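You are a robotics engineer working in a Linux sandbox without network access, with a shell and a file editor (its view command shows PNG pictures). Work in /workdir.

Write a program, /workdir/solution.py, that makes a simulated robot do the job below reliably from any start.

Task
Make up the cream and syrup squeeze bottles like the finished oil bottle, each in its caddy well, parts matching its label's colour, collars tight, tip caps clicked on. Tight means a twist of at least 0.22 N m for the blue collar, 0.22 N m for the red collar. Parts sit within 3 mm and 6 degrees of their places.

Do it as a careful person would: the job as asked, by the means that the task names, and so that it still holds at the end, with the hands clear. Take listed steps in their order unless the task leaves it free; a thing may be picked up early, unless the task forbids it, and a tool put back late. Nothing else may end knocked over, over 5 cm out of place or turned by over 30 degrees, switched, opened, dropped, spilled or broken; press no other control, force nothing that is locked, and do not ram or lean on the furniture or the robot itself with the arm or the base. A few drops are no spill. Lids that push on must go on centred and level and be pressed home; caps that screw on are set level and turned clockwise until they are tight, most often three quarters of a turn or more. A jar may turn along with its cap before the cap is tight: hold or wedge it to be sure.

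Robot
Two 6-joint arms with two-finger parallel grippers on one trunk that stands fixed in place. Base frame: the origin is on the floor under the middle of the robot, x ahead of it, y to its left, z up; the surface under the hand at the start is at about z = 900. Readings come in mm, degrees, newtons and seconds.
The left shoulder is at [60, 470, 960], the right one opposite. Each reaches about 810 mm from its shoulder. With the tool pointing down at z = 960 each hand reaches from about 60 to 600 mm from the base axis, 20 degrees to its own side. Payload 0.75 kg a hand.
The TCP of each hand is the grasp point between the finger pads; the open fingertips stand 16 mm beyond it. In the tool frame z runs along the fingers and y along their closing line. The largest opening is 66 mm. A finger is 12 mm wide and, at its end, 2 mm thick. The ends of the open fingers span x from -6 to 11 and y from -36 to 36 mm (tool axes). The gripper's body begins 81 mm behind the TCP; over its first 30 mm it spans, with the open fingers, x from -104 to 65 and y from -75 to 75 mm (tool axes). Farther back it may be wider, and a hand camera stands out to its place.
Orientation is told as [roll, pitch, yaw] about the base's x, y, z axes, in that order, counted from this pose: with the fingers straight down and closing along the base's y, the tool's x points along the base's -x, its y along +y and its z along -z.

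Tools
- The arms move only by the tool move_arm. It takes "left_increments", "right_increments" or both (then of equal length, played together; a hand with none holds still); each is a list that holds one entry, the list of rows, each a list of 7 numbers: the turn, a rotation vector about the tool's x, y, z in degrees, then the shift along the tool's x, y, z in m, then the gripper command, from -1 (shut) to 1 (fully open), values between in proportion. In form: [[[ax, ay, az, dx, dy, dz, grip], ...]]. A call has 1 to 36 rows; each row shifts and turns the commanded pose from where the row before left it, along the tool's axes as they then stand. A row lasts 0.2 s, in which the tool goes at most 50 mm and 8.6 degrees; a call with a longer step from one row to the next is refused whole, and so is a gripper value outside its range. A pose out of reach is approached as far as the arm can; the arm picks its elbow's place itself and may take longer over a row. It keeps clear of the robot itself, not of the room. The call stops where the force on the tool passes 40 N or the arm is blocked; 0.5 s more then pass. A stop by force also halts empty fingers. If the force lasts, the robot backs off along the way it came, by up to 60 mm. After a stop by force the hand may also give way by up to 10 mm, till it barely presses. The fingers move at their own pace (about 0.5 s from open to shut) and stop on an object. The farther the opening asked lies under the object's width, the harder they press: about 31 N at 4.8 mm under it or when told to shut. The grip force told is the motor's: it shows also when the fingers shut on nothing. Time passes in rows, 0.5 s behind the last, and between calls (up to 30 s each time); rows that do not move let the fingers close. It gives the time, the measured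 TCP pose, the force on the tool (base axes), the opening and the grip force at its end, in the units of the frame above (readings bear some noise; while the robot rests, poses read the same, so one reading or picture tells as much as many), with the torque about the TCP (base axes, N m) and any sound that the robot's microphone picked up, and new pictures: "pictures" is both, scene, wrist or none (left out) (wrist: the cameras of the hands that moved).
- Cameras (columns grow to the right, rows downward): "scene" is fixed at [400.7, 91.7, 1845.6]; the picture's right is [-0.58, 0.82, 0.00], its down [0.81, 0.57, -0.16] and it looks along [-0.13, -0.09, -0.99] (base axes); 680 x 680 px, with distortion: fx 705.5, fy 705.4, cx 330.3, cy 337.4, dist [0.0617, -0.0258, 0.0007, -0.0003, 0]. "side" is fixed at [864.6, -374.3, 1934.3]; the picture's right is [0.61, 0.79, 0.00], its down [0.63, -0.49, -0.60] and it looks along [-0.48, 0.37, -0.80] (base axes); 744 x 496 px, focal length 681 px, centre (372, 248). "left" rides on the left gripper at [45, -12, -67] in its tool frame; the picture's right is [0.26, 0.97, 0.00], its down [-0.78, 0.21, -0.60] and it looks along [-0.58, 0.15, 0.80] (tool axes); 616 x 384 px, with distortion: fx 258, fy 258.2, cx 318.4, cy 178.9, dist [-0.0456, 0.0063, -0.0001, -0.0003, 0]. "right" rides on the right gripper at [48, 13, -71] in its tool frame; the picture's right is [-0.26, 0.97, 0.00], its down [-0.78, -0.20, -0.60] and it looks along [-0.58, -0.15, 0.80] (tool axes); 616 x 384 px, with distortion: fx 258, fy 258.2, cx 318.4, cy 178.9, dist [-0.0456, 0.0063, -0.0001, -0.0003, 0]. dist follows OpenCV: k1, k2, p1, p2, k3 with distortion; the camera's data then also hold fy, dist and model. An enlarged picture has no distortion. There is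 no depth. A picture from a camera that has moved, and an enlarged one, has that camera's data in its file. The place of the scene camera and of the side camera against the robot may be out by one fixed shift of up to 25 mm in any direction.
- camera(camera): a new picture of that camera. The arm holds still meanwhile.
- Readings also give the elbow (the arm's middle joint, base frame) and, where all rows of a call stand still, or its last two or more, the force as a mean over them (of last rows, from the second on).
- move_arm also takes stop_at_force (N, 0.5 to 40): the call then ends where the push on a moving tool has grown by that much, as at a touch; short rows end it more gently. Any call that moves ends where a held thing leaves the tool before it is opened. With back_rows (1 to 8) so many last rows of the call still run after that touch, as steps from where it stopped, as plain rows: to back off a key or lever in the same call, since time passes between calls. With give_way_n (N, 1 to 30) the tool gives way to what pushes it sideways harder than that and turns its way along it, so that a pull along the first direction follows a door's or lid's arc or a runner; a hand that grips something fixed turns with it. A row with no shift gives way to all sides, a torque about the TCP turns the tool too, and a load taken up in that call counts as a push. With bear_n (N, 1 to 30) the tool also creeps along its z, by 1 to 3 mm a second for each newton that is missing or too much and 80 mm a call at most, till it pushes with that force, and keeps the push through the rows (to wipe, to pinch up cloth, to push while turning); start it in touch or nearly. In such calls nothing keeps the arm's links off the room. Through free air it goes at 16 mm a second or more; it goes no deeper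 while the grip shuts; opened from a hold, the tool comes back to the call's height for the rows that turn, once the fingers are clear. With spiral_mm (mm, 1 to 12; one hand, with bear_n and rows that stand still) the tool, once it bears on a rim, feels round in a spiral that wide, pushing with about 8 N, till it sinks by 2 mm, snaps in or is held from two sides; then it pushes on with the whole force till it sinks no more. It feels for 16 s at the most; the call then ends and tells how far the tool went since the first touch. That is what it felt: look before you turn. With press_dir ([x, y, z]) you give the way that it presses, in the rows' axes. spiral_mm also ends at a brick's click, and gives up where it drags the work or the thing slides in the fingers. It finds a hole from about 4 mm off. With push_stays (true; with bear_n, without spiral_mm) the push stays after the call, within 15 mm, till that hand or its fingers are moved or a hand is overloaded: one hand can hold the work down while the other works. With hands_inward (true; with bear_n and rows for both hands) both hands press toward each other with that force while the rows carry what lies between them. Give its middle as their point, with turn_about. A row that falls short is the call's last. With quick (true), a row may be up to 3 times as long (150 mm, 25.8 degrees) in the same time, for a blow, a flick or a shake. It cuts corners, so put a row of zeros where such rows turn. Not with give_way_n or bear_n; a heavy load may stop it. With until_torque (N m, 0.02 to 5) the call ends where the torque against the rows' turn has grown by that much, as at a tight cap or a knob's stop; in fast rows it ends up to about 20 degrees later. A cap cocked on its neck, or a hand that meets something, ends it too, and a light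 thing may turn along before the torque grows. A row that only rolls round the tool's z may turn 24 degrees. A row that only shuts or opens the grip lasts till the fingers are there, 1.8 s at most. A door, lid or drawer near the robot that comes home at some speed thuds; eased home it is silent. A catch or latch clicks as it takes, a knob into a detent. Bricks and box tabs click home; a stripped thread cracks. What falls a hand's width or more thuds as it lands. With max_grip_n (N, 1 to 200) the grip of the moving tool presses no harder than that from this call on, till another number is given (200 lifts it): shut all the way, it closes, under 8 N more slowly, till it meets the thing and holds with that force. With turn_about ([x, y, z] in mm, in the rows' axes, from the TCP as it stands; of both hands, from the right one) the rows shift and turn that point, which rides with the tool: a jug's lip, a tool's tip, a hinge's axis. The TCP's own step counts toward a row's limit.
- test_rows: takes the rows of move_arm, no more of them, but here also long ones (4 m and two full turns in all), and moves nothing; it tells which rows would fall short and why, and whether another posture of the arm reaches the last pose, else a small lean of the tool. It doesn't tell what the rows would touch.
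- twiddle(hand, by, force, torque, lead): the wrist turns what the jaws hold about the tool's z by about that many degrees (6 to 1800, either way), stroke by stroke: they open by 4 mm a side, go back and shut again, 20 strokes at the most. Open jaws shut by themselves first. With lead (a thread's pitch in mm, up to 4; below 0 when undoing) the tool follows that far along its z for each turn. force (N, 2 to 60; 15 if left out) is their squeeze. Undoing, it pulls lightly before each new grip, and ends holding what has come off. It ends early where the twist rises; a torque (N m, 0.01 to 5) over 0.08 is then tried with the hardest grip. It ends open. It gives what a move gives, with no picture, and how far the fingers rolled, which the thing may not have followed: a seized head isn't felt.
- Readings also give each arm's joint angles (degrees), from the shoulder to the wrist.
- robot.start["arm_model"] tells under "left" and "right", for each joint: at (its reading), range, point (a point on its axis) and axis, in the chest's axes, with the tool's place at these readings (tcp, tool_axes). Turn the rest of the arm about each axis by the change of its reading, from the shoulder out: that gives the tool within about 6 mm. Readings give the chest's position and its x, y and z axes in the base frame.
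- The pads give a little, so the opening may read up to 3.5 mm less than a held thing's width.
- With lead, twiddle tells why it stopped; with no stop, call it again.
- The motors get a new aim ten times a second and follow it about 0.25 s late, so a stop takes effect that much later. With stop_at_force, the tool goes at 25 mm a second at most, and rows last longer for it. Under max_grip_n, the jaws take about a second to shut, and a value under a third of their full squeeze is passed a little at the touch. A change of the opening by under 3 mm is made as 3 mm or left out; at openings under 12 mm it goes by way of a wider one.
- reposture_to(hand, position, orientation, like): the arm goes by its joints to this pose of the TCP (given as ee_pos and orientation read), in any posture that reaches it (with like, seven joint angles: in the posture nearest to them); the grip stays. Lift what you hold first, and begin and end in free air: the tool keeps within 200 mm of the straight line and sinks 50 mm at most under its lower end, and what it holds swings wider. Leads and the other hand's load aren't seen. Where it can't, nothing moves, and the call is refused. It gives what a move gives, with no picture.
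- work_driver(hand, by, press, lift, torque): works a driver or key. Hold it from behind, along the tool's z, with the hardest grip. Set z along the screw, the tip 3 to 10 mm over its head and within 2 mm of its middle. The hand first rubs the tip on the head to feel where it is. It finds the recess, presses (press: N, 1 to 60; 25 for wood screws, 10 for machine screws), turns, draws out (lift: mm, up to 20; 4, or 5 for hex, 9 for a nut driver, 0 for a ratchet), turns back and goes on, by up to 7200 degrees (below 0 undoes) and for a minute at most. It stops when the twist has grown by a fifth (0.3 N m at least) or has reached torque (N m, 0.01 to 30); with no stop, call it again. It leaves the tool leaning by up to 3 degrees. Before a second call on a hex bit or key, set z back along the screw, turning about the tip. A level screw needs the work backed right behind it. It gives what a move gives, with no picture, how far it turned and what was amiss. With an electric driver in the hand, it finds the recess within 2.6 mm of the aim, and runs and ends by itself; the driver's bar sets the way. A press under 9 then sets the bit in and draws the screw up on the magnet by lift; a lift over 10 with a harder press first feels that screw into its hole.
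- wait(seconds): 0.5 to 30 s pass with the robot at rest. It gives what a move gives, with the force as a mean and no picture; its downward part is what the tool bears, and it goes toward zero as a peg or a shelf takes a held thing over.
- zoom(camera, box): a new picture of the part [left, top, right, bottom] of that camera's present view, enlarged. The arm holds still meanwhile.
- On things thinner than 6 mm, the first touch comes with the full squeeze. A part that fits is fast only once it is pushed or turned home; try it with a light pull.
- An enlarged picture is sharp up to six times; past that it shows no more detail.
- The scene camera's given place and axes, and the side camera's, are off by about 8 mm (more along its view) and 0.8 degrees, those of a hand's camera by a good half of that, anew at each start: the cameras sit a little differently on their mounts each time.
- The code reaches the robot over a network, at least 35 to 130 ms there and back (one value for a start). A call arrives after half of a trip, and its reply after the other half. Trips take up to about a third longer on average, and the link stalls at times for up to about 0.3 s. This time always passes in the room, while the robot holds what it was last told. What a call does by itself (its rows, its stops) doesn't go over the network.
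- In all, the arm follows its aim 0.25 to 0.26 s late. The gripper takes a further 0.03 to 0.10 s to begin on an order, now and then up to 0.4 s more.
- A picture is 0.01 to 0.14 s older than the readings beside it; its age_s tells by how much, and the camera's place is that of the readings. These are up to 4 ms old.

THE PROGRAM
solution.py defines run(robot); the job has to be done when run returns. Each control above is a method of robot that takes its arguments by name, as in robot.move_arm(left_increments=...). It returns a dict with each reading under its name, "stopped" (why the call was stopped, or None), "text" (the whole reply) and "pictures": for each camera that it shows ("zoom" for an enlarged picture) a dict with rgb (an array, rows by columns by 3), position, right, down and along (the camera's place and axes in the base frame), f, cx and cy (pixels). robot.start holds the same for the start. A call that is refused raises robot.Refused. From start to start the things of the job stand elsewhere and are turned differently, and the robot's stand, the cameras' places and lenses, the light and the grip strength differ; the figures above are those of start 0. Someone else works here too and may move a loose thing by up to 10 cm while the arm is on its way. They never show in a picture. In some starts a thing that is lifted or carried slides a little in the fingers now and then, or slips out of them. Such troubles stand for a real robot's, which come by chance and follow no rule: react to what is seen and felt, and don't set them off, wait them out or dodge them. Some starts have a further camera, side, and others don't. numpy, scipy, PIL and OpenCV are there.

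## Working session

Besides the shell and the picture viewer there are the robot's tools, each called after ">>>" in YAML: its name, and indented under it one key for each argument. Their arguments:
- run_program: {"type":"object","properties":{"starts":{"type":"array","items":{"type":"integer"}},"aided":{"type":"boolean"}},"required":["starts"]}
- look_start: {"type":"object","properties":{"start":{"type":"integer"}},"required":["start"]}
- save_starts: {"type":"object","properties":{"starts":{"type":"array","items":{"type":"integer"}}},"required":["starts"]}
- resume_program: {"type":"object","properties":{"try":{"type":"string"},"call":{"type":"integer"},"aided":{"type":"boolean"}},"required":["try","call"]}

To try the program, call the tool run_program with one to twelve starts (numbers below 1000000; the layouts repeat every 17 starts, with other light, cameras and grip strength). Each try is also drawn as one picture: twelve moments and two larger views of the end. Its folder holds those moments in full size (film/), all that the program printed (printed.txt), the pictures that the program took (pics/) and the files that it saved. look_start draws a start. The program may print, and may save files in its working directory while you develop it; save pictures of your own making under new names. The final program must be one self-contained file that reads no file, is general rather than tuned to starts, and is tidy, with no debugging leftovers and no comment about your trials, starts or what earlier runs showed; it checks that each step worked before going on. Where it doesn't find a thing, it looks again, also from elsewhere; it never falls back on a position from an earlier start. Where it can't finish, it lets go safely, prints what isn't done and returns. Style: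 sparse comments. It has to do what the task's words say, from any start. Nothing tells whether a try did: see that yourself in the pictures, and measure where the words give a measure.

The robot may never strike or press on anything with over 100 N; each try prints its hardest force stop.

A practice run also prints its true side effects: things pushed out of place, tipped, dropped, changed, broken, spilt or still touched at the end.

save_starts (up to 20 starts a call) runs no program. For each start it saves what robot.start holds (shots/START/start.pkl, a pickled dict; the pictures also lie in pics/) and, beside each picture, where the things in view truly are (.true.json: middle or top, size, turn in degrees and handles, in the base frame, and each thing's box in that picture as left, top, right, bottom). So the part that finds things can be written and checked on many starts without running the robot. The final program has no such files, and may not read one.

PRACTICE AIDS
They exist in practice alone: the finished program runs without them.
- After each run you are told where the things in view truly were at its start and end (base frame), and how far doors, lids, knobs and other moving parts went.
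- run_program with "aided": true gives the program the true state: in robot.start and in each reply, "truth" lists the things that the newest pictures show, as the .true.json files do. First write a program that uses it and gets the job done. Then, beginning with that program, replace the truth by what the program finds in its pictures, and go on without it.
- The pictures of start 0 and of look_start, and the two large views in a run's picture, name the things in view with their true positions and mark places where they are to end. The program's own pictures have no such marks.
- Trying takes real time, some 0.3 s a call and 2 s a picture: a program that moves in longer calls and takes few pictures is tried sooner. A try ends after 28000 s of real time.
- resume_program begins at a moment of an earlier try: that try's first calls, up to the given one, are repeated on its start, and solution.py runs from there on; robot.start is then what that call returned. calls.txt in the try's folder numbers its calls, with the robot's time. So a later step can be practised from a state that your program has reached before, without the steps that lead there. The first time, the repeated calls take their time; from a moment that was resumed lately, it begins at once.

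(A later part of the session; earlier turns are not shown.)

```bash
cd /workdir; cat parts/d_eyes.py parts/e_motion.py
```

```text
COLOURS = ('blue', 'red')
THINGS = ['caddy', 'green oil'] + [f'{c} {kind}' for kind in ('collar', 'nozzle', 'bottle', 'cap') for c in COLOURS]
UPRIGHT = {'bottle': [turn('z', yaw) for yaw in range(0, 90, 15)], 'oil': [turn('z', yaw) for yaw in range(0, 90, 15)]}
GOOD = 0.6


class Eyes:
    """Finds the things in pictures and keeps the model true to them."""

    def __init__(self, robot, model, arms):
        self.robot, self.model, self.arms = robot, model, arms
        self.sought, self.labels, self.blue_end = set(THINGS), {}, 0
        self.fixed = [camera for camera in ('scene', 'side') if camera in robot.start['pictures']]
        for camera in self.fixed:
            model.put(camera, None, picture_pose(robot.start['pictures'][camera]), (0.8, 0.8, 0.8, 14, 14, 14))

    def held(self):
        return [arm.held for arm in self.arms.values()]

    def make_view(self, camera, picture, white=None):
        arm = self.arms.get(camera)
        joints = arm and (inverse(camera, picture_pose(picture) @ inv(arm.mount)), arm.opening)
        return View(camera, picture, joints, white)

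    def wide(self, camera):
        return self.make_view(camera, self.robot.camera(camera=camera)['pictures'][camera])

    def close_up(self, view, points):
        """An enlargement of the part of a wide view in which the points lie."""
        pixels = view.project(carry(inv(self.model.pose(view.camera)), points))
        size = view.size * np.clip(1.25 * (np.ptp(pixels, axis=0) / view.size).max() + 0.07, 0.2, 1)
        middle = np.clip((pixels.min(0) + pixels.max(0)) / 2, size / 2, view.size - size / 2)
        box = np.r_[middle - size / 2, middle + size / 2].astype(int).tolist()
        picture = self.robot.zoom(camera=view.camera, box=box)['pictures']['zoom']
        return self.make_view(view.camera, picture, view.white)

    def register(self, view, names):
        """Corrects the model by the things that show as expected. Gives these, and how exposed the others are."""
        failed = {}
        while True:
            fit = Fit(self.model, view, [name for name in names if name not in failed])
            quality = fit.run()
            worst = min(quality.values(), default=1)
            if worst >= GOOD:
                fit.accept()
                return set(quality), failed
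            fit.reject()
            failed.update({name: fit.lines[name].share for name in quality if quality[name] < min(worst + 0.15, GOOD)})

    def find_fingers(self, side, pictures):
        """Fits the fingers in the brightest of the pictures, pixel by pixel, where nothing dark lies behind them."""
        view = self.make_view(side, dict(pictures[-1], rgb=np.max([picture['rgb'] for picture in pictures], 0)))
        return len(self.register(view, [f'{side} finger {sign}' for sign in (-1, 1)])[0]) == 2

    def bearers(self, name):
        parent = self.model.parent[name]
        return {parent} | self.bearers(parent) if parent in THINGS and parent != 'caddy' else set()

    def look(self, camera, *watched):
        """Corrects the model by a new picture and looks for what is missing; gives the things seen.

        The arms may hide things from the fixed cameras, so these cast doubt on watched things only.
        A part that shows vouches for those that bear it.
        """
        view = self.view = self.wide(camera)
        seen, failed = self.register(view, [name for name in THINGS if name not in self.sought])
        seen = seen.union(*map(self.bearers, seen))
        doubted = Fit(self.model, view, [name for name, share in failed.items() if name not in seen and (
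            share > 0.2 if name in watched else share > 0.5 and view.arm and not self.model.parent[name])])
        doubted.draw()
        filled = doubted.filled()
        self.sought.update(name for name in doubted.names if name in watched or name not in filled)
        seen |= self.search(view) | filled
        self.sought -= filled
        if not self.blue_end and 'caddy' in seen:
            self.read_labels(view)
        return seen

    def search_from_afar(self):
        for camera in self.fixed:
            if self.sought.difference(self.held()):
                self.look(camera)

    def confirm(self, view, name, pose):
        """Checks in an enlargement whether a thing has about this pose; if so, the model takes it."""
        model, kind = self.model, kind_of(name)
        saved, best, poses = model.snapshot(), None, lookalikes(kind, pose)
        close = self.close_up(view, np.concatenate([carry(p, SHAPES[kind].rings.reshape(-1, 3)) for p in poses]))
        turning = 8 if kind in UPRIGHT or lies(pose) else 2.5 * (kind == 'caddy')
        for pose in poses:
            if best and best[0] > 0.85 and not lies(pose):
                break
            model.add_thing(name, None, pose, (0, 0, turning, 150, 150, 0))
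            pin(model, view, name, 4 if turning else 2)
            fit = Fit(model, close, [name])
            quality = fit.run().get(name, 0)
            if quality > (best[0] if best else GOOD) and fit.lines[name].share > 0.5:
                fit.accept()
                best = quality, model.snapshot()
            model.restore(saved)
        if best:
            model.restore(best[1])
            model.loosen(name, (0, 0, 3 * (turning == 8), 0.7, 0.7, 0))
            self.sought.discard(name)
        return bool(best)

    def retrace(self, view, name):
        """Checks whether a thing shows close to where it was; if so, the model takes its new pose."""
        model, kind, saved = self.model, kind_of(name), self.model.snapshot()
        spin = 6 * (kind in ('bottle', 'oil', 'caddy') or lies(model.pose(name)))
        slide = 12 if kind == 'bottle' else 4
        model.loosen(name, (8, 8, spin, 4, 4, slide) if model.parent[name] else (0, 0, spin, 6, 6, 0))
        fit = Fit(model, view, [name])
        if fit.run().get(name, 0) > GOOD and fit.lines[name].share > 0.2:
            fit.accept()
            self.sought.discard(name)
        else:
            model.restore(saved)
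        return name not in self.sought

    def candidates(self, view, name):
        """Poses on the counter that the thing may have, the likeliest first."""
        model, kind, camera = self.model, kind_of(name), self.model.pose(view.camera)
        if kind == 'caddy':
            last = model.pose(name) if name in model.things else np.eye(4)
            return [pose @ turn('z', 180 * (pose[:3, 0] @ last[:3, 0] < 0)) for pose in caddy_candidates(view, camera)]
        loose = [other for other in self.sought if not model.parent.get(other)]
        layer = unexplained(model, view, colour_of(name), loose)
        found = part_candidates(view, layer, camera, SHAPES[kind], UPRIGHT.get(kind, [np.eye(4)]))
        if kind in FALLEN and name in model.things:
            found += part_candidates(view, layer, camera, SHAPES[kind], fallen_poses(kind, 15))
        return [pose for _, pose in sorted(found, key=lambda match: -match[0])]

    def search(self, view):
        """Looks for the things whose places are not known; gives those found."""
        wanted = [name for name in THINGS if name in self.sought]
        for name in wanted:
            if not (view.arm and name in self.model.things and self.retrace(view, name) or name in self.held()):
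                any(self.confirm(view, name, pose) for pose in self.candidates(view, name))
        return set(wanted) - self.sought

    def read_labels(self, view):
        """Notes the colours on the caddy's long faces, in front of each well, where this view shows them best."""
        bodies = visible_bodies(self.model, view)
        bodies.pop('caddy', None)
        camera, caddy = self.model.pose(view.camera), self.model.pose('caddy')
        for face, end in itertools.product((-1, 1), repeat=2):
            points = carry(caddy, label_points(face, end))
            sight = camera[:3, 3] - points.mean(0)
            sharpness = face * sight @ caddy[:3, 1] / norm(sight) ** 2 * view.f
            local = carry(inv(camera), points)
            pixels = view.project(local)
            free = view.shows(pixels) & (trace(bodies.values(), view.rays(pixels), 4)[0] > norm(local, axis=1))
            if free.mean() > 0.5 and sharpness > 1.2 * self.labels.get((face, end), (0.06, 0))[0]:
                close = view if sharpness > 0.25 else self.close_up(view, points)
                blue, red = (close.values(close.maps, close.project(local[free]), colour) for colour in (BLUE, RED))
                self.labels[face, end] = sharpness, np.mean(blue - red)

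    def vote(self):
        """How plainly the labels want the blue bottle toward the caddy's +x end; below 0 for the other end."""
        return sum(end * blueness for (_, end), (_, blueness) in self.labels.items())


def lookalikes(kind, pose):
    """The poses in which a thing's coloured part shows much as in this one."""
    if not lies(pose):
        return [pose @ turn('z', yaw) for yaw in ((0, 30, 60) if kind in UPRIGHT else (0, 0))]
    patch = shift(*carry(pose, np.array([0, 0, LABEL_MIDDLE]) if kind == 'bottle' else SHAPES[kind].middle))
    return [patch @ turn('z', yaw) @ inv(patch) @ pose for yaw in (0, 90, 180, 270)]


def label_points(face, end):
    return np.array([(end * x, 42.0 * face, z) for x in range(28, 70, 4) for z in range(11, 26, 2)])


# ---------------------------------------------------------------- free space

# A place is (x, y, z, heading, tilt): the fingers close level and lean from straight down toward the heading.

def hand_pose(places):
    places = np.asarray(places, float)
    pose = np.zeros(places.shape[:-1] + (4, 4))
    pose[..., :3, :3] = swung(np.radians(places[..., 3]), np.radians(180 - places[..., 4]))
    pose[..., :3, 3], pose[..., 3, 3] = places[..., :3], 1
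    return pose


def raised(place, up=0.0, back=0.0):
    """One place or many, moved upward and backward along the fingers."""
    return np.concatenate([place[..., :3] + [0, 0, up] - back * hand_pose(place)[..., :3, 2], place[..., 3:]], -1)


def between(places, step=20.0, angle=5.0):
    path = [np.array(places[:1])]
    for a, b in zip(places, places[1:]):
        count = int(np.ceil(max(norm(b[:3] - a[:3]) / step, norm(b[3:] - a[3:]) / angle, 1)))
        path.append(np.linspace(a, b, count + 1)[1:])
    return np.concatenate(path)


def paced(side, path):
    """The path with more places where the shoulder would have to turn fast."""
    rows = np.r_[0, np.cumsum(np.maximum(abs(np.diff(inverse(side, hand_pose(path))[:, 1])) / 1.8, 1))]
    return np.array([np.interp(np.linspace(0, rows[-1], int(np.ceil(rows[-1])) + 1), rows, v) for v in path.T]).T


def hand_balls(side, opening):
    """The hand as balls (x, y, z, radius) in the tool frame."""
    balls = [(x, s * (opening / 2 + y), z, 0)
             for z, xs, ys in ((16, (-3, 9), (0, 3)), (4, (-7, 12), (1, 8)), (-8, (-11, 14), (2, 14)),
                               (-20, (-15, 0, 16), (3, 20)), (-35, (-21, 0, 22), (4, 33)),
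                               (-50, (-27, 0, 28), (4, 37)), (-66, (-27, 0, 28), (4, 37)))
             for x in xs for y in ys for s in (-1, 1)]
    balls += [(x, y, -93, 15) for x in (-14, 14) for y in np.linspace(-62, 62, 7)]
    balls += [(54, 14 * SIGN[side], -80, 18), (42, 7 * SIGN[side], -97, 15), (-48, 0, -117, 24), (-80, 0, -117, 32)]
    return np.array(balls + [(0, 0, z, 36) for z in (-130, -165, -200)], float)


# Upright prisms (half length, half width, corner radius, height) that enclose each kind of thing.
PRISMS = {'caddy': [(92, 42, 6, 36)], 'bottle': [(23.6, 23.6, 9.5, 106), (15, 15, 15, 124)],
          'nozzle': [(14, 14, 14, 11), (8, 8, 8, 32), (4, 4, 4, 50)], 'collar': [(19.3, 19.3, 19.3, 16)],
          'cap': [(7.4, 7.4, 7.4, 18)], 'oil': [(23.6, 23.6, 9.5, 106), (19.3, 19.3, 19.3, 130), (8, 8, 8, 170)]}
# Whatever stands on the counter unseen is taken to fit into this prism.
CLUTTER = (550, 0, 0, 300, 700, 1, 1055)


def prisms(kind, pose):
    """Rows of x, y, yaw, half length, half width, corner radius and top."""
    if lies(pose):
        shape = SHAPES[kind]
        half = shape.rings[..., 1].max()
        return [(*carry(pose, shape.middle)[:2], bearing(pose[:3, 2]), shape.height / 2, half, 1, TABLE + 2 * half)]
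    return [(*pose[:2, 3], bearing(pose[:3, 0]), a, b, r, pose[2, 3] + top) for a, b, r, top in PRISMS[kind]]


def distances(points, obstacles):
    """Distance from each point to the nearest prism."""
    x, y, yaw, a, b, r, top = np.reshape(obstacles, (-1, 7)).T
    c, s = np.cos(np.radians(yaw)), np.sin(np.radians(yaw))
    dx, dy = points[..., :1] - x, points[..., 1:2] - y
    u, v = abs(c * dx + s * dy) - a + r, abs(c * dy - s * dx) - b + r
    beside = np.hypot(np.maximum(u, 0), np.maximum(v, 0)) + np.minimum(np.maximum(u, v), 0) - r
    above = points[..., 2:3] - top
    gap = np.hypot(np.maximum(beside, 0), np.maximum(above, 0)) + np.minimum(np.maximum(beside, above), 0)
    return gap.min(-1, initial=99.0)


def ease(side, places):
    """How many degrees the arm keeps, at each place, from its limits and from its straight elbow and wrist."""
    q = inverse(side, hand_pose(places))
    spare = np.minimum(q - [-120, -75, 40, -125, 14, -165], [120, 66, 160, 125, 117, 165] - q).min(-1)
    return np.minimum(spare, 90 - abs(places[..., 4]))


def clearance(side, places, balls, obstacles):
    """How many mm the balls and the forearm keep from the obstacles, and the hand's body from the counter."""
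    poses = hand_pose(places)
    points = np.einsum('nij,kj->nki', poses[:, :3, :3], balls[:, :3]) + poses[:, None, :3, 3]
    q = np.radians(inverse(side, poses))
    slope, swing = q[:, 1] + q[:, 2], SIGN[side] * q[:, 0]
    forearm = np.c_[np.sin(slope) * np.cos(swing), np.sin(slope) * np.sin(swing), np.cos(slope)]
    wrist = poses[:, :3, 3] - HAND * poses[:, :3, 2]
    arm = wrist[:, None] - forearm[:, None] * np.arange(40, 201, 40)[:, None]
    gaps = np.minimum(distances(points, obstacles), points[..., 2] - TABLE + 15 * (balls[:, 3] == 0)) - balls[:, 3]
    return np.minimum(gaps.min(1), distances(arm, obstacles).min(1) - 32)


def route(side, start, goal, balls, obstacles):
    """The shortest roomy path of places from start to goal, or None."""
    def cost(corners):
        path = between(corners, 15)
        if ease(side, path).min() < min(0, ends_ease):
            return np.inf
        poses = hand_pose(path)
        floor = (poses[:, 2, :3] @ balls[:, :3].T - balls[:, 3]).min(1) + path[:, 2] - TABLE
        room = np.minimum(clearance(side, path, balls, obstacles), floor)
        away = np.minimum(norm(path[:, :3] - start[:3], axis=1), norm(path[:, :3] - goal[:3], axis=1))
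        if (room < np.minimum(min(room[0], room[-1], 5) - 2 + away / 6, 10)).any():
            return np.inf
        return len(path) + (np.maximum(28 - room, 0) ** 2).sum() / 60

    ends_ease = ease(side, np.array([start, goal])).min() - 0.5
    choices = [[start, goal]]
    for height in np.arange(min(start[2], goal[2]) + 20, 1220, 25):
        choices.append([start, raised(start, max(height - start[2], 0)), raised(goal, max(height - goal[2], 0)), goal])
    costs = [cost(corners) for corners in choices]
    for attempt in range(600):
        if attempt >= 40 and min(costs) < np.inf:
            break
        lifts = [raised(end, RANDOM.uniform(0, max(1170 - end[2], 20))) for end in (start, goal)]
        middle = lifts[0] + (lifts[1] - lifts[0]) * RANDOM.uniform(0.2, 0.8)
        middle[:2] += (shoulder(side)[:2] - middle[:2]) * RANDOM.uniform(-0.1, 0.4) + RANDOM.normal(0, 30, 2)
        middle[2:4] += RANDOM.uniform(0, 100), RANDOM.normal(0, 10)
        if attempt >= 40:
            middle[4] += (10 - middle[4]) * RANDOM.uniform()
        choices.append([start, lifts[0], middle, lifts[1], goal])
        costs.append(cost(choices[-1]))
    return choices[np.argmin(costs)] if min(costs) < np.inf else None


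def vantage(side, mount, point, facing, obstacles):
    """The merit and place, of many random free ones, from which a hand's camera best shows a surface at a point."""
    places = RANDOM.uniform((150, -550, 1080, -180, -45), (620, 550, 1250, 180, 60), (60000, 5))
    places[:, 3] += bearing((places[:, :3] - shoulder(side)).T)
    cameras = hand_pose(places) @ mount
    sight = cameras[:, :3, 3] - point
    x, y, z = np.einsum('nji,nj->in', cameras[:, :3, :3], -sight)
    merit = sight @ facing / norm(sight, axis=1) ** 2 * (abs(x) < 0.9 * z) * (abs(y) < 0.55 * z)
    for k in np.argsort(-merit * (ease(side, places) > 8))[:100]:
        line = point + sight[k] * np.linspace(0.25, 1, 20)[:, None]
        room = clearance(side, places[k:k + 1], hand_balls(side, 66), obstacles + [CLUTTER])
        if merit[k] > 0 and ease(side, places[k]) > 8 and room > 20 and distances(line, obstacles).min() > 3:
            return merit[k], places[k]
    return 0, None


# ---------------------------------------------------------------- arm

class Trouble(Exception):
    """A step did not go as meant."""


def friction(q, way):
    """How many degrees each joint's command must lead it while it turns this way (1 or -1 for each)."""
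    slopes = np.sin(np.radians([q[1], q[1] + q[2], q[1] + q[2] + q[4]]))
    reach = (ELBOW_OFFSET + slopes @ [UPPER_ARM, FOREARM, HAND] - 450) / 100
    sag = [0.05, -1 - 0.32 * reach, -0.1, -0.1, 0.1 - 0.7 * slopes[2], 0.05]
    return sag + way * np.array([0.08, 0.92 + 0.15 * reach, 0.18, 0.06, 0.13, 0.08])


class Arm:
    """Steers one arm to true poses, allowing for its calibration and for the friction in its joints."""

    FLEX = (0.15, 0.15, 0.15, 0.8, 0.8, 0.8)

    def __init__(self, robot, model, side):
        self.robot, self.model, self.side, self.snapped = robot, model, side, False
        self.read(robot.start)
        self.way, self.bias, self.trim, self.in_step = np.ones(6), np.zeros((2, 6)), np.zeros(6), True
        self.command, self.grip = forward(side, self.q + [0, -0.8, 0, 0, 0, 0]), 1.0
        self.place = np.r_[self.reading[:3, 3], robot.start[side + '_orientation'][2], 0]
        self.mount = inv(self.reading) @ picture_pose(robot.start['pictures'][side])
        self.held, self.hold, self.pivot = None, None, np.zeros(3)
        model.add_arm(side, self.mount)
        model.set_arm(side, self.q, self.opening)

    def read(self, reply):
        self.opening = reply[self.side + '_grip_width']
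        self.force, self.torque = (np.array(reply[self.side + key]) for key in ('_ft_force', '_wrist_torque'))
        self.snapped |= bool(re.search('heard.*(snap|click)', reply.get('text', '')))
        self.reading = shift(*reply[self.side + '_ee_pos'])
        self.reading[:3, :3] = Rotation.from_euler(
            'xyz', reply[self.side + '_orientation'], degrees=True).as_matrix() @ np.diag([-1.0, 1, -1])
        self.q = inverse(self.side, self.reading)

    def pose(self):
        return self.model.tool_at(self.side, self.q)

    def grip_tilt(self):
        """The hand's tilt when the held thing is upright."""
        axis = self.model.local(self.held)[:3, 2]
        return np.degrees(np.arctan2(-axis[0], -axis[2]))

    def lead(self, q):
        return friction(q, self.way) + np.where(self.way > 0, self.bias[1], self.bias[0]) + self.trim

    def send(self, poses):
        rows = []
        for pose in poses:
            turning, moving = turn_between(self.command, pose), pose[:3, 3] - self.command[:3, 3]
            count = int(max(norm(turning) / 8, norm(moving) / 45)) + 1
            for _ in range(count):
                rows.append([*turning / count, *self.command[:3, :3].T @ moving / count / 1000, self.grip])
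                self.command = shift(*moving / count) @ self.command
                self.command[:3, :3] = self.command[:3, :3] @ Rotation.from_rotvec(
                    turning / count, degrees=True).as_matrix()
        for k in range(0, len(rows), 36):
            reply = self.robot.move_arm(**{self.side + '_increments': [np.array(rows[k:k + 36]).tolist()]})
            self.read(reply)
            self.model.set_arm(self.side, self.q, self.opening)
            if reply['stopped']:
                self.halt(reply['stopped'])
        if norm(self.command[:3, 3] - self.reading[:3, 3]) > 70:
            self.halt('the arm fell short')

    def halt(self, reason):
        """After a stop the robot's command is known only to lie near the reading."""
        pose = self.pose()
        heading = bearing(pose[:3, 1]) - 90
        self.place = np.r_[pose[:3, 3], self.place[3] + wrap(heading - self.place[3]), 180 - lean(pose)]
        self.command, self.in_step = forward(self.side, self.q + friction(self.q, 0)), False
        raise Trouble(reason)

    def joints_near(self, place, last):
        """Joints for a place. The shoulder has much play, so the tool tilts a little before that turns back."""
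        pose = hand_pose(place)
        q = self.model.joints_for(self.side, pose)
        if (q[1] - last[1]) * self.way[1] < 0:
            tilted = pose @ shift(*self.pivot) @ turn('y', 1) @ shift(*-self.pivot)
            slack = inverse(self.side, tilted) - inverse(self.side, pose)
            if abs(last[1] - q[1]) < 0.8 * abs(slack[1]):
                q += slack * (last[1] - q[1]) / slack[1]
        return q

    def follow(self, places, touching=False, learn=True, brisk=False):
        """Goes through the places, one row each, and learns from the miss.

        While touching, the height is left to the touch, and what is learnt holds only as long as that lasts.
        On brisk moves the shoulder, which lags, is told a row early when it has to lift.
        """
        q, aims = self.q, []
        if touching:
            self.model.loosen(self.side + ' tool', self.FLEX)
        elif self.trim.any():
            self.model.forget(self.side + ' tool', self.FLEX)
        self.trim *= touching
        for place in places:
            last, q = q, self.joints_near(place, q)
            self.way = np.where(abs(q - last) > 0.03, np.sign(q - last), self.way)
            aims.append(q + self.lead(q))
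        if brisk:
            for aim, following in zip(aims, aims[1:]):
                aim[1] = min(aim[1], following[1])
        self.place = np.array(places[-1], float)
        self.send([forward(self.side, aim) for aim in aims + aims[-1:] * (1 + (len(aims) > 4))])
        if not self.in_step:
            self.command, self.in_step = forward(self.side, self.q + self.lead(self.q)), len(aims) > 2
        elif touching:
            q = inverse(self.side, shift(z=-self.miss()[2]) @ forward(self.side, q))
            self.trim += np.clip(0.7 * (q - self.q), -1, 1)
        elif learn:
            own = np.array([self.way < 0, self.way > 0])
            self.bias += np.clip(0.7 * (q - self.q), -1, 1) * np.where(own, 1, [1, 0.5, 1, 1, 1, 1])

    def miss(self):
        """From where the pivot is to where it should be."""
        return carry(hand_pose(self.place), self.pivot) - carry(self.pose(), self.pivot)

    def move(self, place, step=10.0, touching=False):
        self.follow(between([self.place, place], step)[1:], touching)

    def settle(self, place):
        for tolerance in np.arange(1.3, 4, 0.4):
            self.move(place)
            if norm(self.miss() * [1, 1, 0.5]) < tolerance:
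                return
        raise Trouble('the hand does not come to its place')

    def bear_down(self, angle):
        """Presses on what the tool touches by leading the shoulder by so many degrees; the other joints hold."""
        q = self.model.joints_for(self.side, hand_pose(self.place))
        self.way[[1, 2, 4]] = 1
        self.trim += np.clip(0.7 * (q - self.q), -1, 1)
        self.trim[1] = angle
        self.send([forward(self.side, q + self.lead(q))] * 2)

        last, self.grip = self.grip, float(np.clip(opening / 33 - 1, -1, 1))
        if self.grip != last or abs(self.opening - opening) > 3:
            self.send([self.command])
```

```bash
cd /workdir; cat parts/f_plan.py parts/g_job.py
```

```text
# ---------------------------------------------------------------- planning

PARTS = ('bottle', 'nozzle', 'collar', 'cap')
# The height of the seat in the part below and, over that, where the part is clear, enters its fit and may be let go.
FIT = {kind: SimpleNamespace(seat=seat, clear=clear, entry=entry, drop=drop) for kind, seat, clear, entry, drop in [
    ('bottle', 8.0, 28, 28, 7), ('nozzle', 115.2, 9, 9, 3.5), ('collar', 118.9, 46, 10, 3), ('cap', 36.6, 13, 13, 5)]}
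COLLAR_TIGHT, PITCH = 112.9, 3.0
NEEDED_TWIST, AMPLE_TWIST = 0.22, 0.4
PAD = np.array([1.5, 0, 10.5])
TILTS = np.array([21, 28, 35, 42, 49, 56, 63.0])
NO_WAY = 1000.0


def make_grip(height, width, yaw=None, cost=0, gap=23, pad=PAD, tilts=TILTS, turns=np.arange(-84, 85, 12.0)):
    """A way to hold a thing; tilts count from its axis, yaw from the sides of a square one, turns from the arm."""
    return SimpleNamespace(height=height, width=width, opening=min(width + gap, 66), yaw=yaw, cost=cost, pad=pad,
                           tilts=tilts, turns=turns if yaw is None else np.array([-90.0, 0, 90]))


GRIPS = {'nozzle': [make_grip(22, 15)], 'collar': [make_grip(11.5, 37.3)], 'cap': [make_grip(12.5, 13.8)],
         'bottle': [make_grip(78.5, 46.6, 0)] + [make_grip(118, 27.6, yaw, 30) for yaw in range(0, 90, 15)]}
ANY_WAY = dict(tilts=np.arange(-178, 180, 8.0), turns=np.arange(-160, 161, 20.0))
RIGHTING = {'nozzle': [make_grip(22, 15, **ANY_WAY)], 'cap': [make_grip(11, 13.8, **ANY_WAY)],
            'bottle': [make_grip(60, 46.6, 0, **ANY_WAY)]}
STROKE = make_grip(11.5, 37.3, gap=15)
PRESS = make_grip(17.8, 0, gap=0, pad=np.array([7.5, 0, 16]))


def seat_of(name, blue_end):
    """The thing in which a part belongs, and its pose there."""
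    colour, kind = name.split()
    if kind == 'bottle':
        return 'caddy', shift(WELL_X * (blue_end if colour == 'blue' else -blue_end), 0, FIT[kind].seat)
    return colour + (' nozzle' if kind == 'cap' else ' bottle'), shift(z=FIT[kind].seat)


def obstacles_of(poses, but=None):
    return [prism for name, pose in poses.items() if name != but for prism in prisms(kind_of(name), pose)]


def grip_places(grip, pose, headings, tilts):
    """Places at which the pads hold a thing, at the headings nearest to these that suit its sides."""
    if lies(pose):
        headings = headings + wrap(bearing(pose[:3, 2]) - headings, 180)
        tilts = wrap(tilts - pitch(pose, headings))
    elif grip.yaw is not None:
        headings = headings + wrap(bearing(pose[:3, 0]) + grip.yaw - headings, 90)
    places = np.stack(np.broadcast_arrays(0.0, 0.0, 0.0, headings, tilts), -1)
    places[..., :3] = carry(pose, np.array([0, 0, grip.height])) - hand_pose(places)[..., :3, :3] @ grip.pad
    return places


def strain(side, places, moves, opening, obstacles):
    """How awkward each place is, with its (up, back) displacements; NO_WAY where it can't be done."""
    stations = np.array([raised(places, *move).reshape(-1, 5) for move in moves])
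    spare = ease(side, stations).min(0)
    room, balls = np.zeros(len(spare)), hand_balls(side, opening)
    near = [prism for prism in obstacles if norm(prism[:2] - stations[0, 0, :2]) < 330]
    if (spare > 0).any():
        room[spare > 0] = np.min([clearance(side, row[spare > 0], balls, near) for row in stations], 0)
    cost = np.maximum(16 - room, 0) ** 2 / 12 + np.maximum(14 - spare, 0) ** 2 / 30
    return np.where(room > 3, cost, NO_WAY).reshape(places.shape[:-1])


WAY_IN = [(0, 0), (0, 22), (0, 45)]


def best_headings(side, grip, pose, lift, obstacles):
    """For each tilt, the cost and heading of the best grip on a thing that is lifted from or lowered to pose."""
    radial = bearing(pose[:3, 3] - shoulder(side))
    places = grip_places(grip, pose, radial + (np.array([-90, 90]) if lies(pose) else grip.turns), grip.tilts[:, None])
    cost = strain(side, places, WAY_IN + [(lift, 0)], grip.opening, obstacles)
    cost += ((places[..., 3] - radial) / 45) ** 2 + ((abs(places[..., 4]) - 34) / 14) ** 2
    return cost.min(1), places[0, cost.argmin(1), 3]


def plan_transfer(kind, source, target, obstacles, grips=None):
    """The arm, grip, tilt and headings with which a thing is best taken from source to target."""
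    best = SimpleNamespace(cost=np.inf)
    for grip, side in itertools.product(grips or (RIGHTING if lies(source) else GRIPS)[kind], SIGN):
        if grip.cost < best.cost:
            take, take_heading = best_headings(side, grip, source, 25, obstacles)
            put, put_heading = best_headings(side, grip, target, FIT[kind].clear + 14, obstacles)
            k = np.argmin(take + put)
            plan = SimpleNamespace(cost=take[k] + put[k] + grip.cost, side=side, grip=grip, tilt=grip.tilts[k],
                                   take=take_heading[k], put=put_heading[k], spot=None)
            best = min(best, plan, key=lambda plan: plan.cost)
    return best


def room_for(kind, pose, obstacles):
    return distances(carry(pose, np.linspace((0, 0, 0), (0, 0, SHAPES[kind].height), 4)), obstacles).min()


def free_poses(kind, spots, obstacles, fallen):
    """Poses at the spots that are still free, square to the nearer arm; for a fallen thing also lying ones."""
    poses = [on_table(*spot, bearing(spot - shoulder('left' if spot[1] > 0 else 'right')[:2])) @ rest
             for spot in spots for rest in [np.eye(4)] + (fallen_poses(kind, 90) if fallen else [])]
    return [pose for pose in poses if room_for(kind, pose, obstacles) > 42]


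def plan_relay(kind, source, target, obstacles, later, spots):
    """A transfer to the spot from which the target is best reached among the later obstacles."""
    best = SimpleNamespace(cost=NO_WAY)
    for pose in free_poses(kind, spots, obstacles, lies(source)):
        if best.cost > 25:
            plan = plan_transfer(kind, source, pose, obstacles)
            if plan.cost + 15 < best.cost:
                plan.cost, plan.spot = plan.cost + 15 + plan_transfer(kind, pose, target, later).cost, pose
                best = min(best, plan, key=lambda plan: plan.cost)
    return best


def plan_move(kind, source, target, obstacles, spots):
    """A transfer to the target or, where two are easier than one, to a spot on the counter."""
    best = plan_transfer(kind, source, target, obstacles)
    if best.cost > 35:
        best = min(best, plan_relay(kind, source, target, obstacles, obstacles, spots), key=lambda plan: plan.cost)
    return best


def plan_strokes(pose, obstacles):
    """The arm, tilt and headings, from first to last, for the longest easy strokes on a collar."""
    best = SimpleNamespace(cost=NO_WAY)
    for side in SIGN:
        headings = bearing(pose[:3, 3] - shoulder(side)) + np.arange(90, -91, -10.0)
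        places = grip_places(STROKE, pose, headings, TILTS[:, None])
        cost = strain(side, places, [(0, 0), (COLLAR_TIGHT - FIT['collar'].seat, 0)], STROKE.opening, obstacles)
        way_in = strain(side, places, WAY_IN, STROKE.opening, obstacles)
        for k, (i, j) in itertools.product(range(len(TILTS)), itertools.combinations(range(len(headings)), 2)):
            total = (cost[k, i:j + 1].max() + way_in[k, i:j + 1].min() + 70 / (j - i) + ((TILTS[k] - 34) / 14) ** 2
                     + abs(i + j - 18) / 8)
            if 2 <= j - i <= 10 and total < best.cost:
                best = SimpleNamespace(cost=total, side=side, tilt=TILTS[k], first=headings[i], last=headings[j],
                                       entry=headings[i + way_in[k, i:j + 1].argmin()])
    return best


def plan_job(poses, blue_end, spots):
    """The easiest order of the parts, those that it would shut in, and the poses of all things at the end."""
    plans = []
    for first, second in (COLOURS, COLOURS[::-1]):
        for position in (4, 1):
            order = [f'{first} {kind}' for kind in PARTS] + [f'{second} {kind}' for kind in PARTS[1:]]
            order.insert(position, second + ' bottle')
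            total, blocked, later = 0, [], dict(poses)
            for name in order:
                parent, seat = seat_of(name, blue_end)
                kind, obstacles = kind_of(name), obstacles_of(later, name)
                later[name] = later[parent] @ seat
                cost = plan_move(kind, poses[name], later[name], obstacles, spots[:6]).cost
                if cost > 60 and kind != 'bottle':
                    blocked.append(name)
                    cost = 60
                total += cost + (plan_strokes(later[name], obstacles).cost if kind == 'collar' else 0)
            plans.append((total, order, blocked, later))
    return min(plans, key=lambda plan: plan[0])[1:]


# ---------------------------------------------------------------- hands

PARK = (230, 450, 1160, 0, 10)
STATIONS = [(210, 270, 1160, -20, 30), (260, 90, 1135, 5, 30), (420, 340, 1160, -80, 25)]
SPIRAL = [(1.5 + k / 6) * np.array([np.cos(k), np.sin(k), 0, 0.6 * np.sin(2.4 * k), 0]) for k in range(16)]


def mirrored(side, place):
    """A place of the left hand, for either hand."""
    return np.array(place, float) * [1, -SIGN[side], 1, -SIGN[side], 1]


def in_seat(offset, height, tilt):
    return norm(offset[:2, 3]) < 5 and offset[2, 3] < height and lean(offset) < tilt


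class Hands:
    """Moves the arms, one at a time, among the things that the eyes keep track of."""

    def __init__(self, robot):
        self.model = Model()
        self.arms = {side: Arm(robot, self.model, side) for side in SIGN}
        self.eyes = Eyes(robot, self.model, self.arms)

    def poses(self):
        model, held = self.model, self.eyes.held()
        return {name: model.pose(name) for name in THINGS if name in model.things and name not in held}

    def obstacles(self, but=None):
        return obstacles_of(self.poses(), but)

    def balls(self, arm):
        balls = hand_balls(arm.side, arm.opening)
        if arm.held:
            points = carry(self.model.local(arm.held), self.model.things[arm.held][0].rings[:, ::4].reshape(-1, 3))
            balls = np.r_[balls, np.pad(points, ((0, 0), (0, 1)))]
        return balls

    def roomy(self, arm, place, room=12):
        return ease(arm.side, place) > 2 and clearance(arm.side, place[None], self.balls(arm), self.obstacles()) > room

    def travel(self, arm, goal):
        def way(start, end):
            return route(arm.side, start, end, self.balls(arm), self.obstacles())

        park = mirrored(arm.side, PARK)
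        corners = way(arm.place, goal)
        legs = [corners] if corners else [way(arm.place, park), way(park, goal)]
        if not all(legs):
            raise Trouble('there is no free way for the arm')
        arm.follow(paced(arm.side, between(sum(legs, []), 18 if arm.held else 25))[1:], brisk=True)

    def park(self, *but):
        for side, arm in self.arms.items():
            if side not in but and norm(arm.place - mirrored(side, PARK)) > 1:
                self.travel(arm, mirrored(side, PARK))

    def use(self, side):
        self.park(side)
        return self.arms[side]

    def look_from(self, side, place, *watched):
        self.travel(self.use(side), place)
        return self.eyes.look(side, *watched)

    def look_at(self, point, facing, *watched):
        """Looks at a surface with whichever hand's camera can show it best; gives the things seen."""
        merit, place, side = max(((*vantage(side, arm.mount, point, facing, self.obstacles()), side)
                                  for side, arm in self.arms.items()), key=lambda choice: choice[0])
        return self.look_from(side, place, *watched) if merit else set()

    def look(self, arm, name, *watched):
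        """Looks with the arm's camera and makes sure that the named thing shows and that nothing is missing."""
        seen = self.eyes.look(arm.side, name, *watched)
        self.eyes.search_from_afar()
        for missing in {name} - seen - {None} | self.eyes.sought:
            raise Trouble(f'the {missing} does not show where it should')
        return seen

    def reach(self, arm, name, grip, place):
        """Brings the fingers to a thing, looking on the way; place() tells where they belong."""
        planned, arm.pivot = place(), grip.pad

        def check():
            if (norm(place() - planned) > 12
                    or strain(arm.side, place(), WAY_IN, grip.opening, self.obstacles(name)) >= NO_WAY):
                raise Trouble(f'the way to the {name} has changed')

        if clearance(arm.side, arm.place[None], hand_balls(arm.side, grip.opening), self.obstacles()) > 8:
            arm.set_grip(grip.opening)
        for back in (120, 85):
            if self.roomy(arm, raised(place(), back=back)) and norm(place() - arm.place) > 60:
                self.travel(arm, raised(place(), back=back))
                self.look(arm, None)
                break
        for _ in range(3):
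            check()
            self.travel(arm, raised(place(), back=45))
            arm.set_grip(grip.opening)
            self.model.loosen(name, (0, 0, 0, 0.5, 0.5, 0))
            self.look(arm, name)
            if norm(raised(place(), back=45) - arm.place) < 8:
                break
        check()
        for back in (20, 8):
            arm.move(raised(place(), back=back))
        arm.settle(place())

    def take(self, arm, name, plan):
        model, grip = self.model, plan.grip
        self.reach(arm, name, grip, lambda: grip_places(grip, model.pose(name), plan.take, plan.tilt))
        arm.set_grip(0)
        if abs(arm.opening - grip.width) > 2.5:
            self.eyes.sought.add(name)
            raise Trouble(f'the fingers did not close on the {name}')
        local = inv(arm.pose()) @ model.pose(name)
        local[1, 3] -= carry(local, np.array([0, 0, grip.height]))[1]
        model.add_thing(name, arm.side + ' tool', local, (2, 2, 2 * (grip.yaw is not None), 1.5, 1.5, 1.5))
        arm.held, arm.hold = name, grip
        arm.move(raised(arm.place, 25), 6)
        self.watch_held(arm, 0)

    def aim(self, arm, pose, heading):
        """The place near this heading at which the held thing has this pose."""
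        local = self.model.local(arm.held)
        place = np.array([0, 0, 0, heading, wrap(arm.grip_tilt() - pitch(pose, heading))])
        if kind_of(arm.held) == 'bottle' and not lies(pose):
            place[3] += wrap(bearing(pose[:3, 0]) - bearing((hand_pose(place) @ local)[:3, 0]), 90)
        place[:3] = pose[:3, 3] - (hand_pose(place) @ local)[:3, 3]
        return place

    def allow_slide(self, arm, slide):
        """The held thing may have slid by about so many mm or degrees."""
        self.model.loosen(arm.held, slide * np.array([1, 1, kind_of(arm.held) == 'bottle', 0.7, 0.7, 0.7]))
        arm.pivot = self.model.local(arm.held)[:3, 3]

    def jostle(self, name):
        """Work on a part may have rocked its bottle in the well, or nudged the caddy."""
        self.model.loosen('caddy', (0, 0, 0.3, 0.3, 0.3, 0))
        if kind_of(name) != 'bottle':
            self.model.loosen(name.split()[0] + ' bottle', (0.7, 0.7, 0.7, 0.3, 0.3, 0))

    def watch_held(self, arm, slide, *watched):
        self.allow_slide(arm, slide)
        seen = self.look(arm, arm.held, *watched)
        if abs(carry(inv(self.model.local(arm.held)), PAD)[2] - arm.hold.height) > 15:
            raise Trouble(f'the {arm.held} has slid in the fingers')
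        return seen

    def lower(self, arm, heading, parent, seat):
        """Carries the held part to its seat and lowers it in."""
        model, name = self.model, arm.held
        fit, base = FIT[kind_of(name)], parent.replace('nozzle', 'bottle')

        def over(height):
            return self.aim(arm, model.pose(parent) @ seat @ shift(z=height), heading)

        def offset():
            return inv(model.pose(parent) @ seat) @ model.pose(name)

        def sink(place):
            """Goes down to the place, feeling round if the part catches on the rim; tells whether it got there."""
            for nudge in [0, *SPIRAL]:
                arm.move(place + nudge, 4, touching=True)
                if arm.miss()[2] > -7.5:
                    return True
            return False

        for back, aside in ((110, 0), (90, 70), (90, -70), (80, 0), (50, 0), (50, 70), (50, -70)):
            place = over(fit.clear + 20)
            place[:2] -= (hand_pose(place)[:2, :3] @ [0, aside, back])
            if self.roomy(arm, place, 10):
                self.travel(arm, place)
                if base in self.watch_held(arm, 2, base):
                    break
        for _ in range(3):
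            places = np.array([over(0), over(fit.clear + 15)])
            room = clearance(arm.side, places, hand_balls(arm.side, arm.hold.opening), self.obstacles())
            if ease(arm.side, places).min() < -2 or room.min() < -2:
                break
            self.travel(arm, places[1])
            self.watch_held(arm, 1, base)
            for height in sorted({fit.clear + 9, fit.entry + 9}, reverse=True):
                arm.move(over(height), 6)
            self.watch_held(arm, 0.3)
            for height in (5, 2, -6):
                arm.move(over(fit.entry + height), 4, touching=height < 0)
            if offset()[2, 3] < fit.entry - 1.5:
                all(sink(over(height)) for height in np.linspace(fit.entry - 6, -2, 2 + fit.entry // 12)[1:])
            self.jostle(name)
            self.watch_held(arm, 1.5)
            self.jostle(name)
            if in_seat(offset(), fit.drop, 10):
                return
            arm.move(raised(arm.place, over(fit.clear + 15)[2] - arm.place[2]), 6)
        raise Trouble(f'the {name} does not go into its seat')

    def release(self, arm, grip):
        arm.set_grip(grip.opening)
        arm.held, arm.pivot = None, PAD
        arm.move(raised(arm.place, 2, 10))
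        arm.move(raised(arm.place, 3, 35))

    def insert(self, arm, heading, parent, seat):
        name = arm.held
        self.lower(arm, heading, parent, seat)
        self.model.add_thing(name, parent, seat, (1.5, 1.5, 1.5 * (kind_of(name) == 'bottle'), 0.8, 0.8, 1.5))
        self.release(arm, arm.hold)
        self.look(arm, name)

    def set_down(self, arm, heading, spot):
        """Puts the held thing on the counter."""
        name = arm.held
        self.travel(arm, self.aim(arm, shift(z=30) @ spot, heading))
        self.allow_slide(arm, 2)
        self.eyes.look(arm.side, name)
        if room_for(kind_of(name), spot, self.obstacles()) < 30:
            raise Trouble(f'the spot for the {name} is no longer free')
        for height in (14, 6, -3):
            arm.move(self.aim(arm, shift(z=height) @ spot, heading), 4, touching=height < 0)
        self.model.add_thing(name, None, spot, (0, 0, 3, 3, 3, 0))
        self.release(arm, arm.hold)
        self.look(arm, name)

    def tighten(self, name):
        """Screws a collar down in strokes until the twist, over that of an empty stroke, has risen well."""
        model, plan = self.model, plan_strokes(self.model.pose(name), self.obstacles(name))
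        if plan.cost >= NO_WAY:
            raise Trouble(f'there is no room to turn the {name}')
        arm = self.use(plan.side)

        def place(heading):
            return grip_places(STROKE, model.pose(name), heading, plan.tilt)

        def swing(heading, sink=0.0, learn=False):
            angles = np.linspace(arm.place[3], heading, int(abs(heading - arm.place[3]) / 7.5) + 2)[1:]
            arm.follow([raised(place(angle), -sink) for angle in angles], learn=learn)
            return arm.torque[2]

        def wind(heading):
            swing(heading, learn=True)
            self.jostle(name)
            model.loosen(name, (0.5, 0.5, 0, 0.2, 0.2, 0.3))
            self.look(arm, name)
            arm.settle(place(heading))

        def stroke():
            arm.set_grip(0)
            tight = False
            while arm.place[3] > plan.last + 1 and not tight:
                near = model.local(name)[2, 3] < COLLAR_TIGHT + 0.6 or twists[-1] > 0.15
                step = min(5 if near else 25, arm.place[3] - plan.last)
                model.nominal[name] = model.nominal[name] @ shift(z=-PITCH * step / 360)
                twists.append(swing(arm.place[3] - step, 1) - np.interp(-arm.place[3], -marks, idle))
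                tight = twists[-1] > AMPLE_TWIST or sum(twist > NEEDED_TWIST for twist in twists[-10:]) >= 6
            if tight:
                swing(arm.place[3] + 5)
                model.loosen('caddy', (0, 0, 1, 0.7, 0.7, 0))
            arm.set_grip(STROKE.opening)
            return tight

        self.reach(arm, name, STROKE, lambda: place(plan.entry))
        wind(plan.first)
        marks = np.linspace(plan.first - 8, plan.last, 7)
        idle, twists = [swing(heading) for heading in marks], [0]
        for _ in range(int(1500 / (plan.first - plan.last))):
            wind(plan.first)
            tight = stroke()
            if tight:
                break
        wind(plan.entry)
        self.release(arm, STROKE)
        if not tight or model.local(name)[2, 3] > COLLAR_TIGHT + 1.5:
            raise Trouble(f'the {name} does not screw down')

    def click(self, name):
        """Presses a seated cap with the shut fingertips until it snaps on."""
        model, above = self.model, self.model.pose(name) @ shift(z=9)
        plan = plan_transfer('cap', above, above, self.obstacles(name), [PRESS])
        if plan.cost >= NO_WAY:
            raise Trouble(f'there is no room to press the {name}')
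        arm = self.use(plan.side)

        def place(height):
            return raised(grip_places(PRESS, model.pose(name), plan.take, plan.tilt), height)

        self.reach(arm, name, PRESS, lambda: place(9))
        for height in (5, 2, -1):
            arm.move(place(height), touching=height < 0)
        for angle in np.arange(1, 7.1, 0.6):
            arm.bear_down(angle)
            if arm.snapped or arm.force[2] > 30 or norm(arm.miss()) > 4.5:
                break
        firm = norm(arm.miss()) <= 4.5
        arm.move(place(10), 5)
        self.release(arm, PRESS)
        self.jostle(name)
        model.loosen(name, (1, 1, 0, 0.3, 0.3, 1))
        self.look(arm, name)
        if not (arm.snapped or firm and model.local(name)[2, 3] < FIT['cap'].seat + 1.1):
            raise Trouble(f'the {name} did not click')
```

```bash
cd /workdir; cat parts/h_job.py; cat tools/sum.sh
```

```text
# ---------------------------------------------------------------- the job

class Job(Hands):
    def __init__(self, robot):
        super().__init__(robot)
        self.robot, self.spots, self.order, self.done, self.lost = robot, [], [], set(), set()

    def calibrate(self, side):
        """Finds an arm's errors, whatever was believed of them, from how the things and its fingers show."""
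        arm, pictures = self.use(side), []
        self.travel(arm, mirrored(side, STATIONS[0]))
        arm.set_grip(66)
        self.model.add_arm(side, arm.mount)
        for station in STATIONS:
            self.look_from(side, mirrored(side, station))
            pictures.append(self.eyes.view.picture)
        if not self.eyes.find_fingers(side, pictures):
            raise Trouble(f'the {side} fingers do not show where they should')

    def survey(self):
        """Finds the things, calibrates the arms on them and reads which well is whose."""
        eyes, model, views = self.eyes, self.model, {}
        self.park()
        for camera in eyes.fixed:
            eyes.look(camera)
            views[camera] = eyes.view
        for side in SIGN:
            self.calibrate(side)
        self.find('caddy')
        eyes.register(views['scene'], self.poses())
        front = min(pose[0, 3] for pose in self.poses().values()) + 10
        self.spots = bare_spots(views['scene'], model.pose('scene'), front)
        for k, end in enumerate((-1, 1) * 4):
            if abs(eyes.vote()) < (0.8 if k < 2 else 0.3):
                face = min((-1, 1), key=lambda face: eyes.labels.get((face, end), (RANDOM.uniform(0, 0.05),))[0])
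                caddy = model.pose('caddy')
                self.look_at(carry(caddy, label_points(face, end).mean(0)), face * caddy[:3, 1])
        if abs(eyes.vote()) < 0.3:
            raise Trouble('the labels of the wells are not to be seen')
        eyes.blue_end = int(np.sign(eyes.vote()))

    def find(self, *needed):
        """Looks for the missing things from afar, at their last places and all over the counter."""
        eyes, model = self.eyes, self.model
        eyes.sought |= self.lost.intersection(needed)
        self.lost -= eyes.sought
        if eyes.sought:
            self.park()
            eyes.look('scene', *[name for name in self.poses() if model.parent[name] in (None, 'caddy')])
            eyes.search_from_afar()
        for k in range(12):
            if eyes.sought:
                name = RANDOM.choice(sorted(eyes.sought))
                point = RANDOM.uniform((280, -380, TABLE), (560, 380, TABLE))
                if name in model.things and k % 3 < 2:
                    point = carry(model.pose(name), model.things[name][0].middle) + RANDOM.normal(0, 5 * k, 3)
                self.look_at(point, np.r_[RANDOM.normal(0, 0.6, 2), 1])
        self.lost, eyes.sought = self.lost | eyes.sought, set()
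        for name in self.lost.intersection(needed):
            raise Trouble(f'the {name} is not to be seen')

    def seat(self, name):
        return seat_of(name, self.eyes.blue_end)

    def seated(self, name):
        parent, seat = self.seat(name)
        return self.model.parent[name] == parent and in_seat(inv(seat) @ self.model.local(name), 3, 6)

    def note_drop(self, arm):
        """Expects a thing that has left the fingers in its seat, if it was over that, or else on the counter."""
        model, name, arm.held = self.model, arm.held, None
        (parent, seat), pose = self.seat(name), model.pose(name)
        if norm((model.pose(parent) @ seat - pose)[:2, 3]) > 8:
            parent, seat = None, on_table(*pose[:2, 3], bearing(pose[:3, 0]))
        model.add_thing(name, parent, seat, (0, 0, 0, 1, 1, 0))
        self.eyes.sought.add(name)

    def put_away(self, arm):
        """Draws the held thing clear and puts it on a free spot of the counter."""
        for _ in range(4):
            if not self.roomy(arm, arm.place, 8) and ease(arm.side, raised(arm.place, 15)) > 0:
                arm.move(raised(arm.place, 15), 5)
        self.eyes.search_from_afar()
        k, choices = np.argmin(abs(arm.hold.tilts - arm.grip_tilt())), []
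        for pose in free_poses(kind_of(arm.held), self.spots, self.obstacles(), arm.hold.tilts is not TILTS):
            costs, headings = best_headings(arm.side, arm.hold, pose, 30, self.obstacles())
            detour = norm(pose[:3, 3] - arm.place[:3]) / 30 + RANDOM.uniform(0, 4)
            choices.append((costs[k] + detour, headings[k], pose))
        if not choices or min(choices)[0] >= NO_WAY:
            raise Trouble(f'there is no spot for the {arm.held}')
        self.set_down(arm, *min(choices)[1:])

    def free_hands(self):
        for arm in self.arms.values():
            if arm.held:
                arm.read(self.robot.wait(seconds=2))
                if arm.opening < 4:
                    self.note_drop(arm)
                else:
                    self.put_away(arm)
            if arm.grip == -1:
                arm.set_grip(arm.opening + 16)

    def attempt(self, step, *arguments, tries=5):
        """Does a step, and anew after each trouble once the hands are free; tells whether it was done."""
        for failures in range(tries):
            try:
                self.free_hands()
                if failures == 3:
                    for side in SIGN:
                        self.calibrate(side)
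                step(*arguments)
                return True
            except (Trouble, self.robot.Refused) as trouble:
                print(f'Trouble: {trouble}.')
        return False

    def transfer(self, name, plan):
        """Takes a part to its seat or to the plan's spot."""
        if plan.cost >= NO_WAY:
            raise Trouble(f'no hand can move the {name}')
        arm = self.use(plan.side)
        self.take(arm, name, plan)
        if plan.spot is None:
            self.insert(arm, plan.put, *self.seat(name))
        else:
            self.set_down(arm, plan.put, plan.spot)

    def move_aside(self, name, later):
        """Moves a part to where it can be reached once the things stand as in later."""
        self.find(name)
        self.transfer(name, plan_relay(kind_of(name), self.model.pose(name), later[name], self.obstacles(name),
                                       obstacles_of(later, name), self.spots))

    def fit(self, name):
        model, kind, (parent, seat) = self.model, kind_of(name), self.seat(name)
        self.find(name, parent)
        for arm in self.arms.values():
            arm.snapped = False
        for _ in range(4):
            if not self.seated(name):
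                self.transfer(name, plan_move(kind, model.pose(name), model.pose(parent) @ seat, self.obstacles(name),
                                              self.spots))
        if not self.seated(name):
            raise Trouble(f'the {name} does not sit right')
        if kind == 'collar':
            self.tighten(name)
        elif kind == 'cap' and not any(arm.snapped for arm in self.arms.values()):
            self.click(name)
        self.done.add(name)

    def prepare(self):
        self.order = [f'{colour} {kind}' for colour in COLOURS for kind in PARTS]
        if self.lost.isdisjoint(self.order):
            self.order, blocked, later = plan_job(self.poses(), self.eyes.blue_end, self.spots)
            for name in blocked:
                self.attempt(self.move_aside, name, later, tries=3)

    def assemble(self):
        for name in self.order * 2:
            colour, kind = name.split()
            self.done = {part for part in self.done if self.model.parent[part]}
            if name not in self.done and all(f'{colour} {below}' in self.done for below in PARTS[:PARTS.index(kind)]):
                self.attempt(self.fit, name)

    def inspect(self):
        """Looks once more at the bottles and strikes off the parts that are not in their places."""
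        self.look_at(self.model.pose('caddy')[:3, 3] + [0, 0, 110], np.array([-1.0, 0, 0.5]),
                     *self.done.intersection(colour + ' cap' for colour in COLOURS))
        self.done = set(filter(self.seated, self.done - self.eyes.sought))

    def work(self):
        if self.attempt(self.survey, tries=2):
            self.prepare()
            self.assemble()
            self.attempt(self.inspect, tries=2)
        self.attempt(self.park)
        undone = [name for name in THINGS if kind_of(name) in PARTS and name not in self.done]
        print('Not done: ' + ', '.join(undone) + '.' if undone else 'Both bottles are made up.')


def run(robot):
    Job(robot).work()
#!/bin/sh
# sum.sh NNN: the notable lines of each try of a batch
for d in /workdir/runs/$1*; do echo "--- $(basename $d)"; grep -E '!!|TROUBLE|CRASH|retrace|end real' $d/log.txt | sed "s/left joints allow[^]]*\]//; s/right joints allow[^]]*\]//" | grep -v 'heard: snap' | cut -c1-${2:-200}; echo "snaps $(grep -c 'heard: snap' $d/log.txt) plans $(grep '== transfer' $d/log.txt | sed -E "s/.*transfer (.)[a-z]* (..)[a-z]* .*'cost': ([0-9]*).*'side': '(.).*'tilt': ([0-9]*).*'spot': (.).*/\1\2:\4\5c\3\6/; s/N$//" | tr '\n' ' ')"; done
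```

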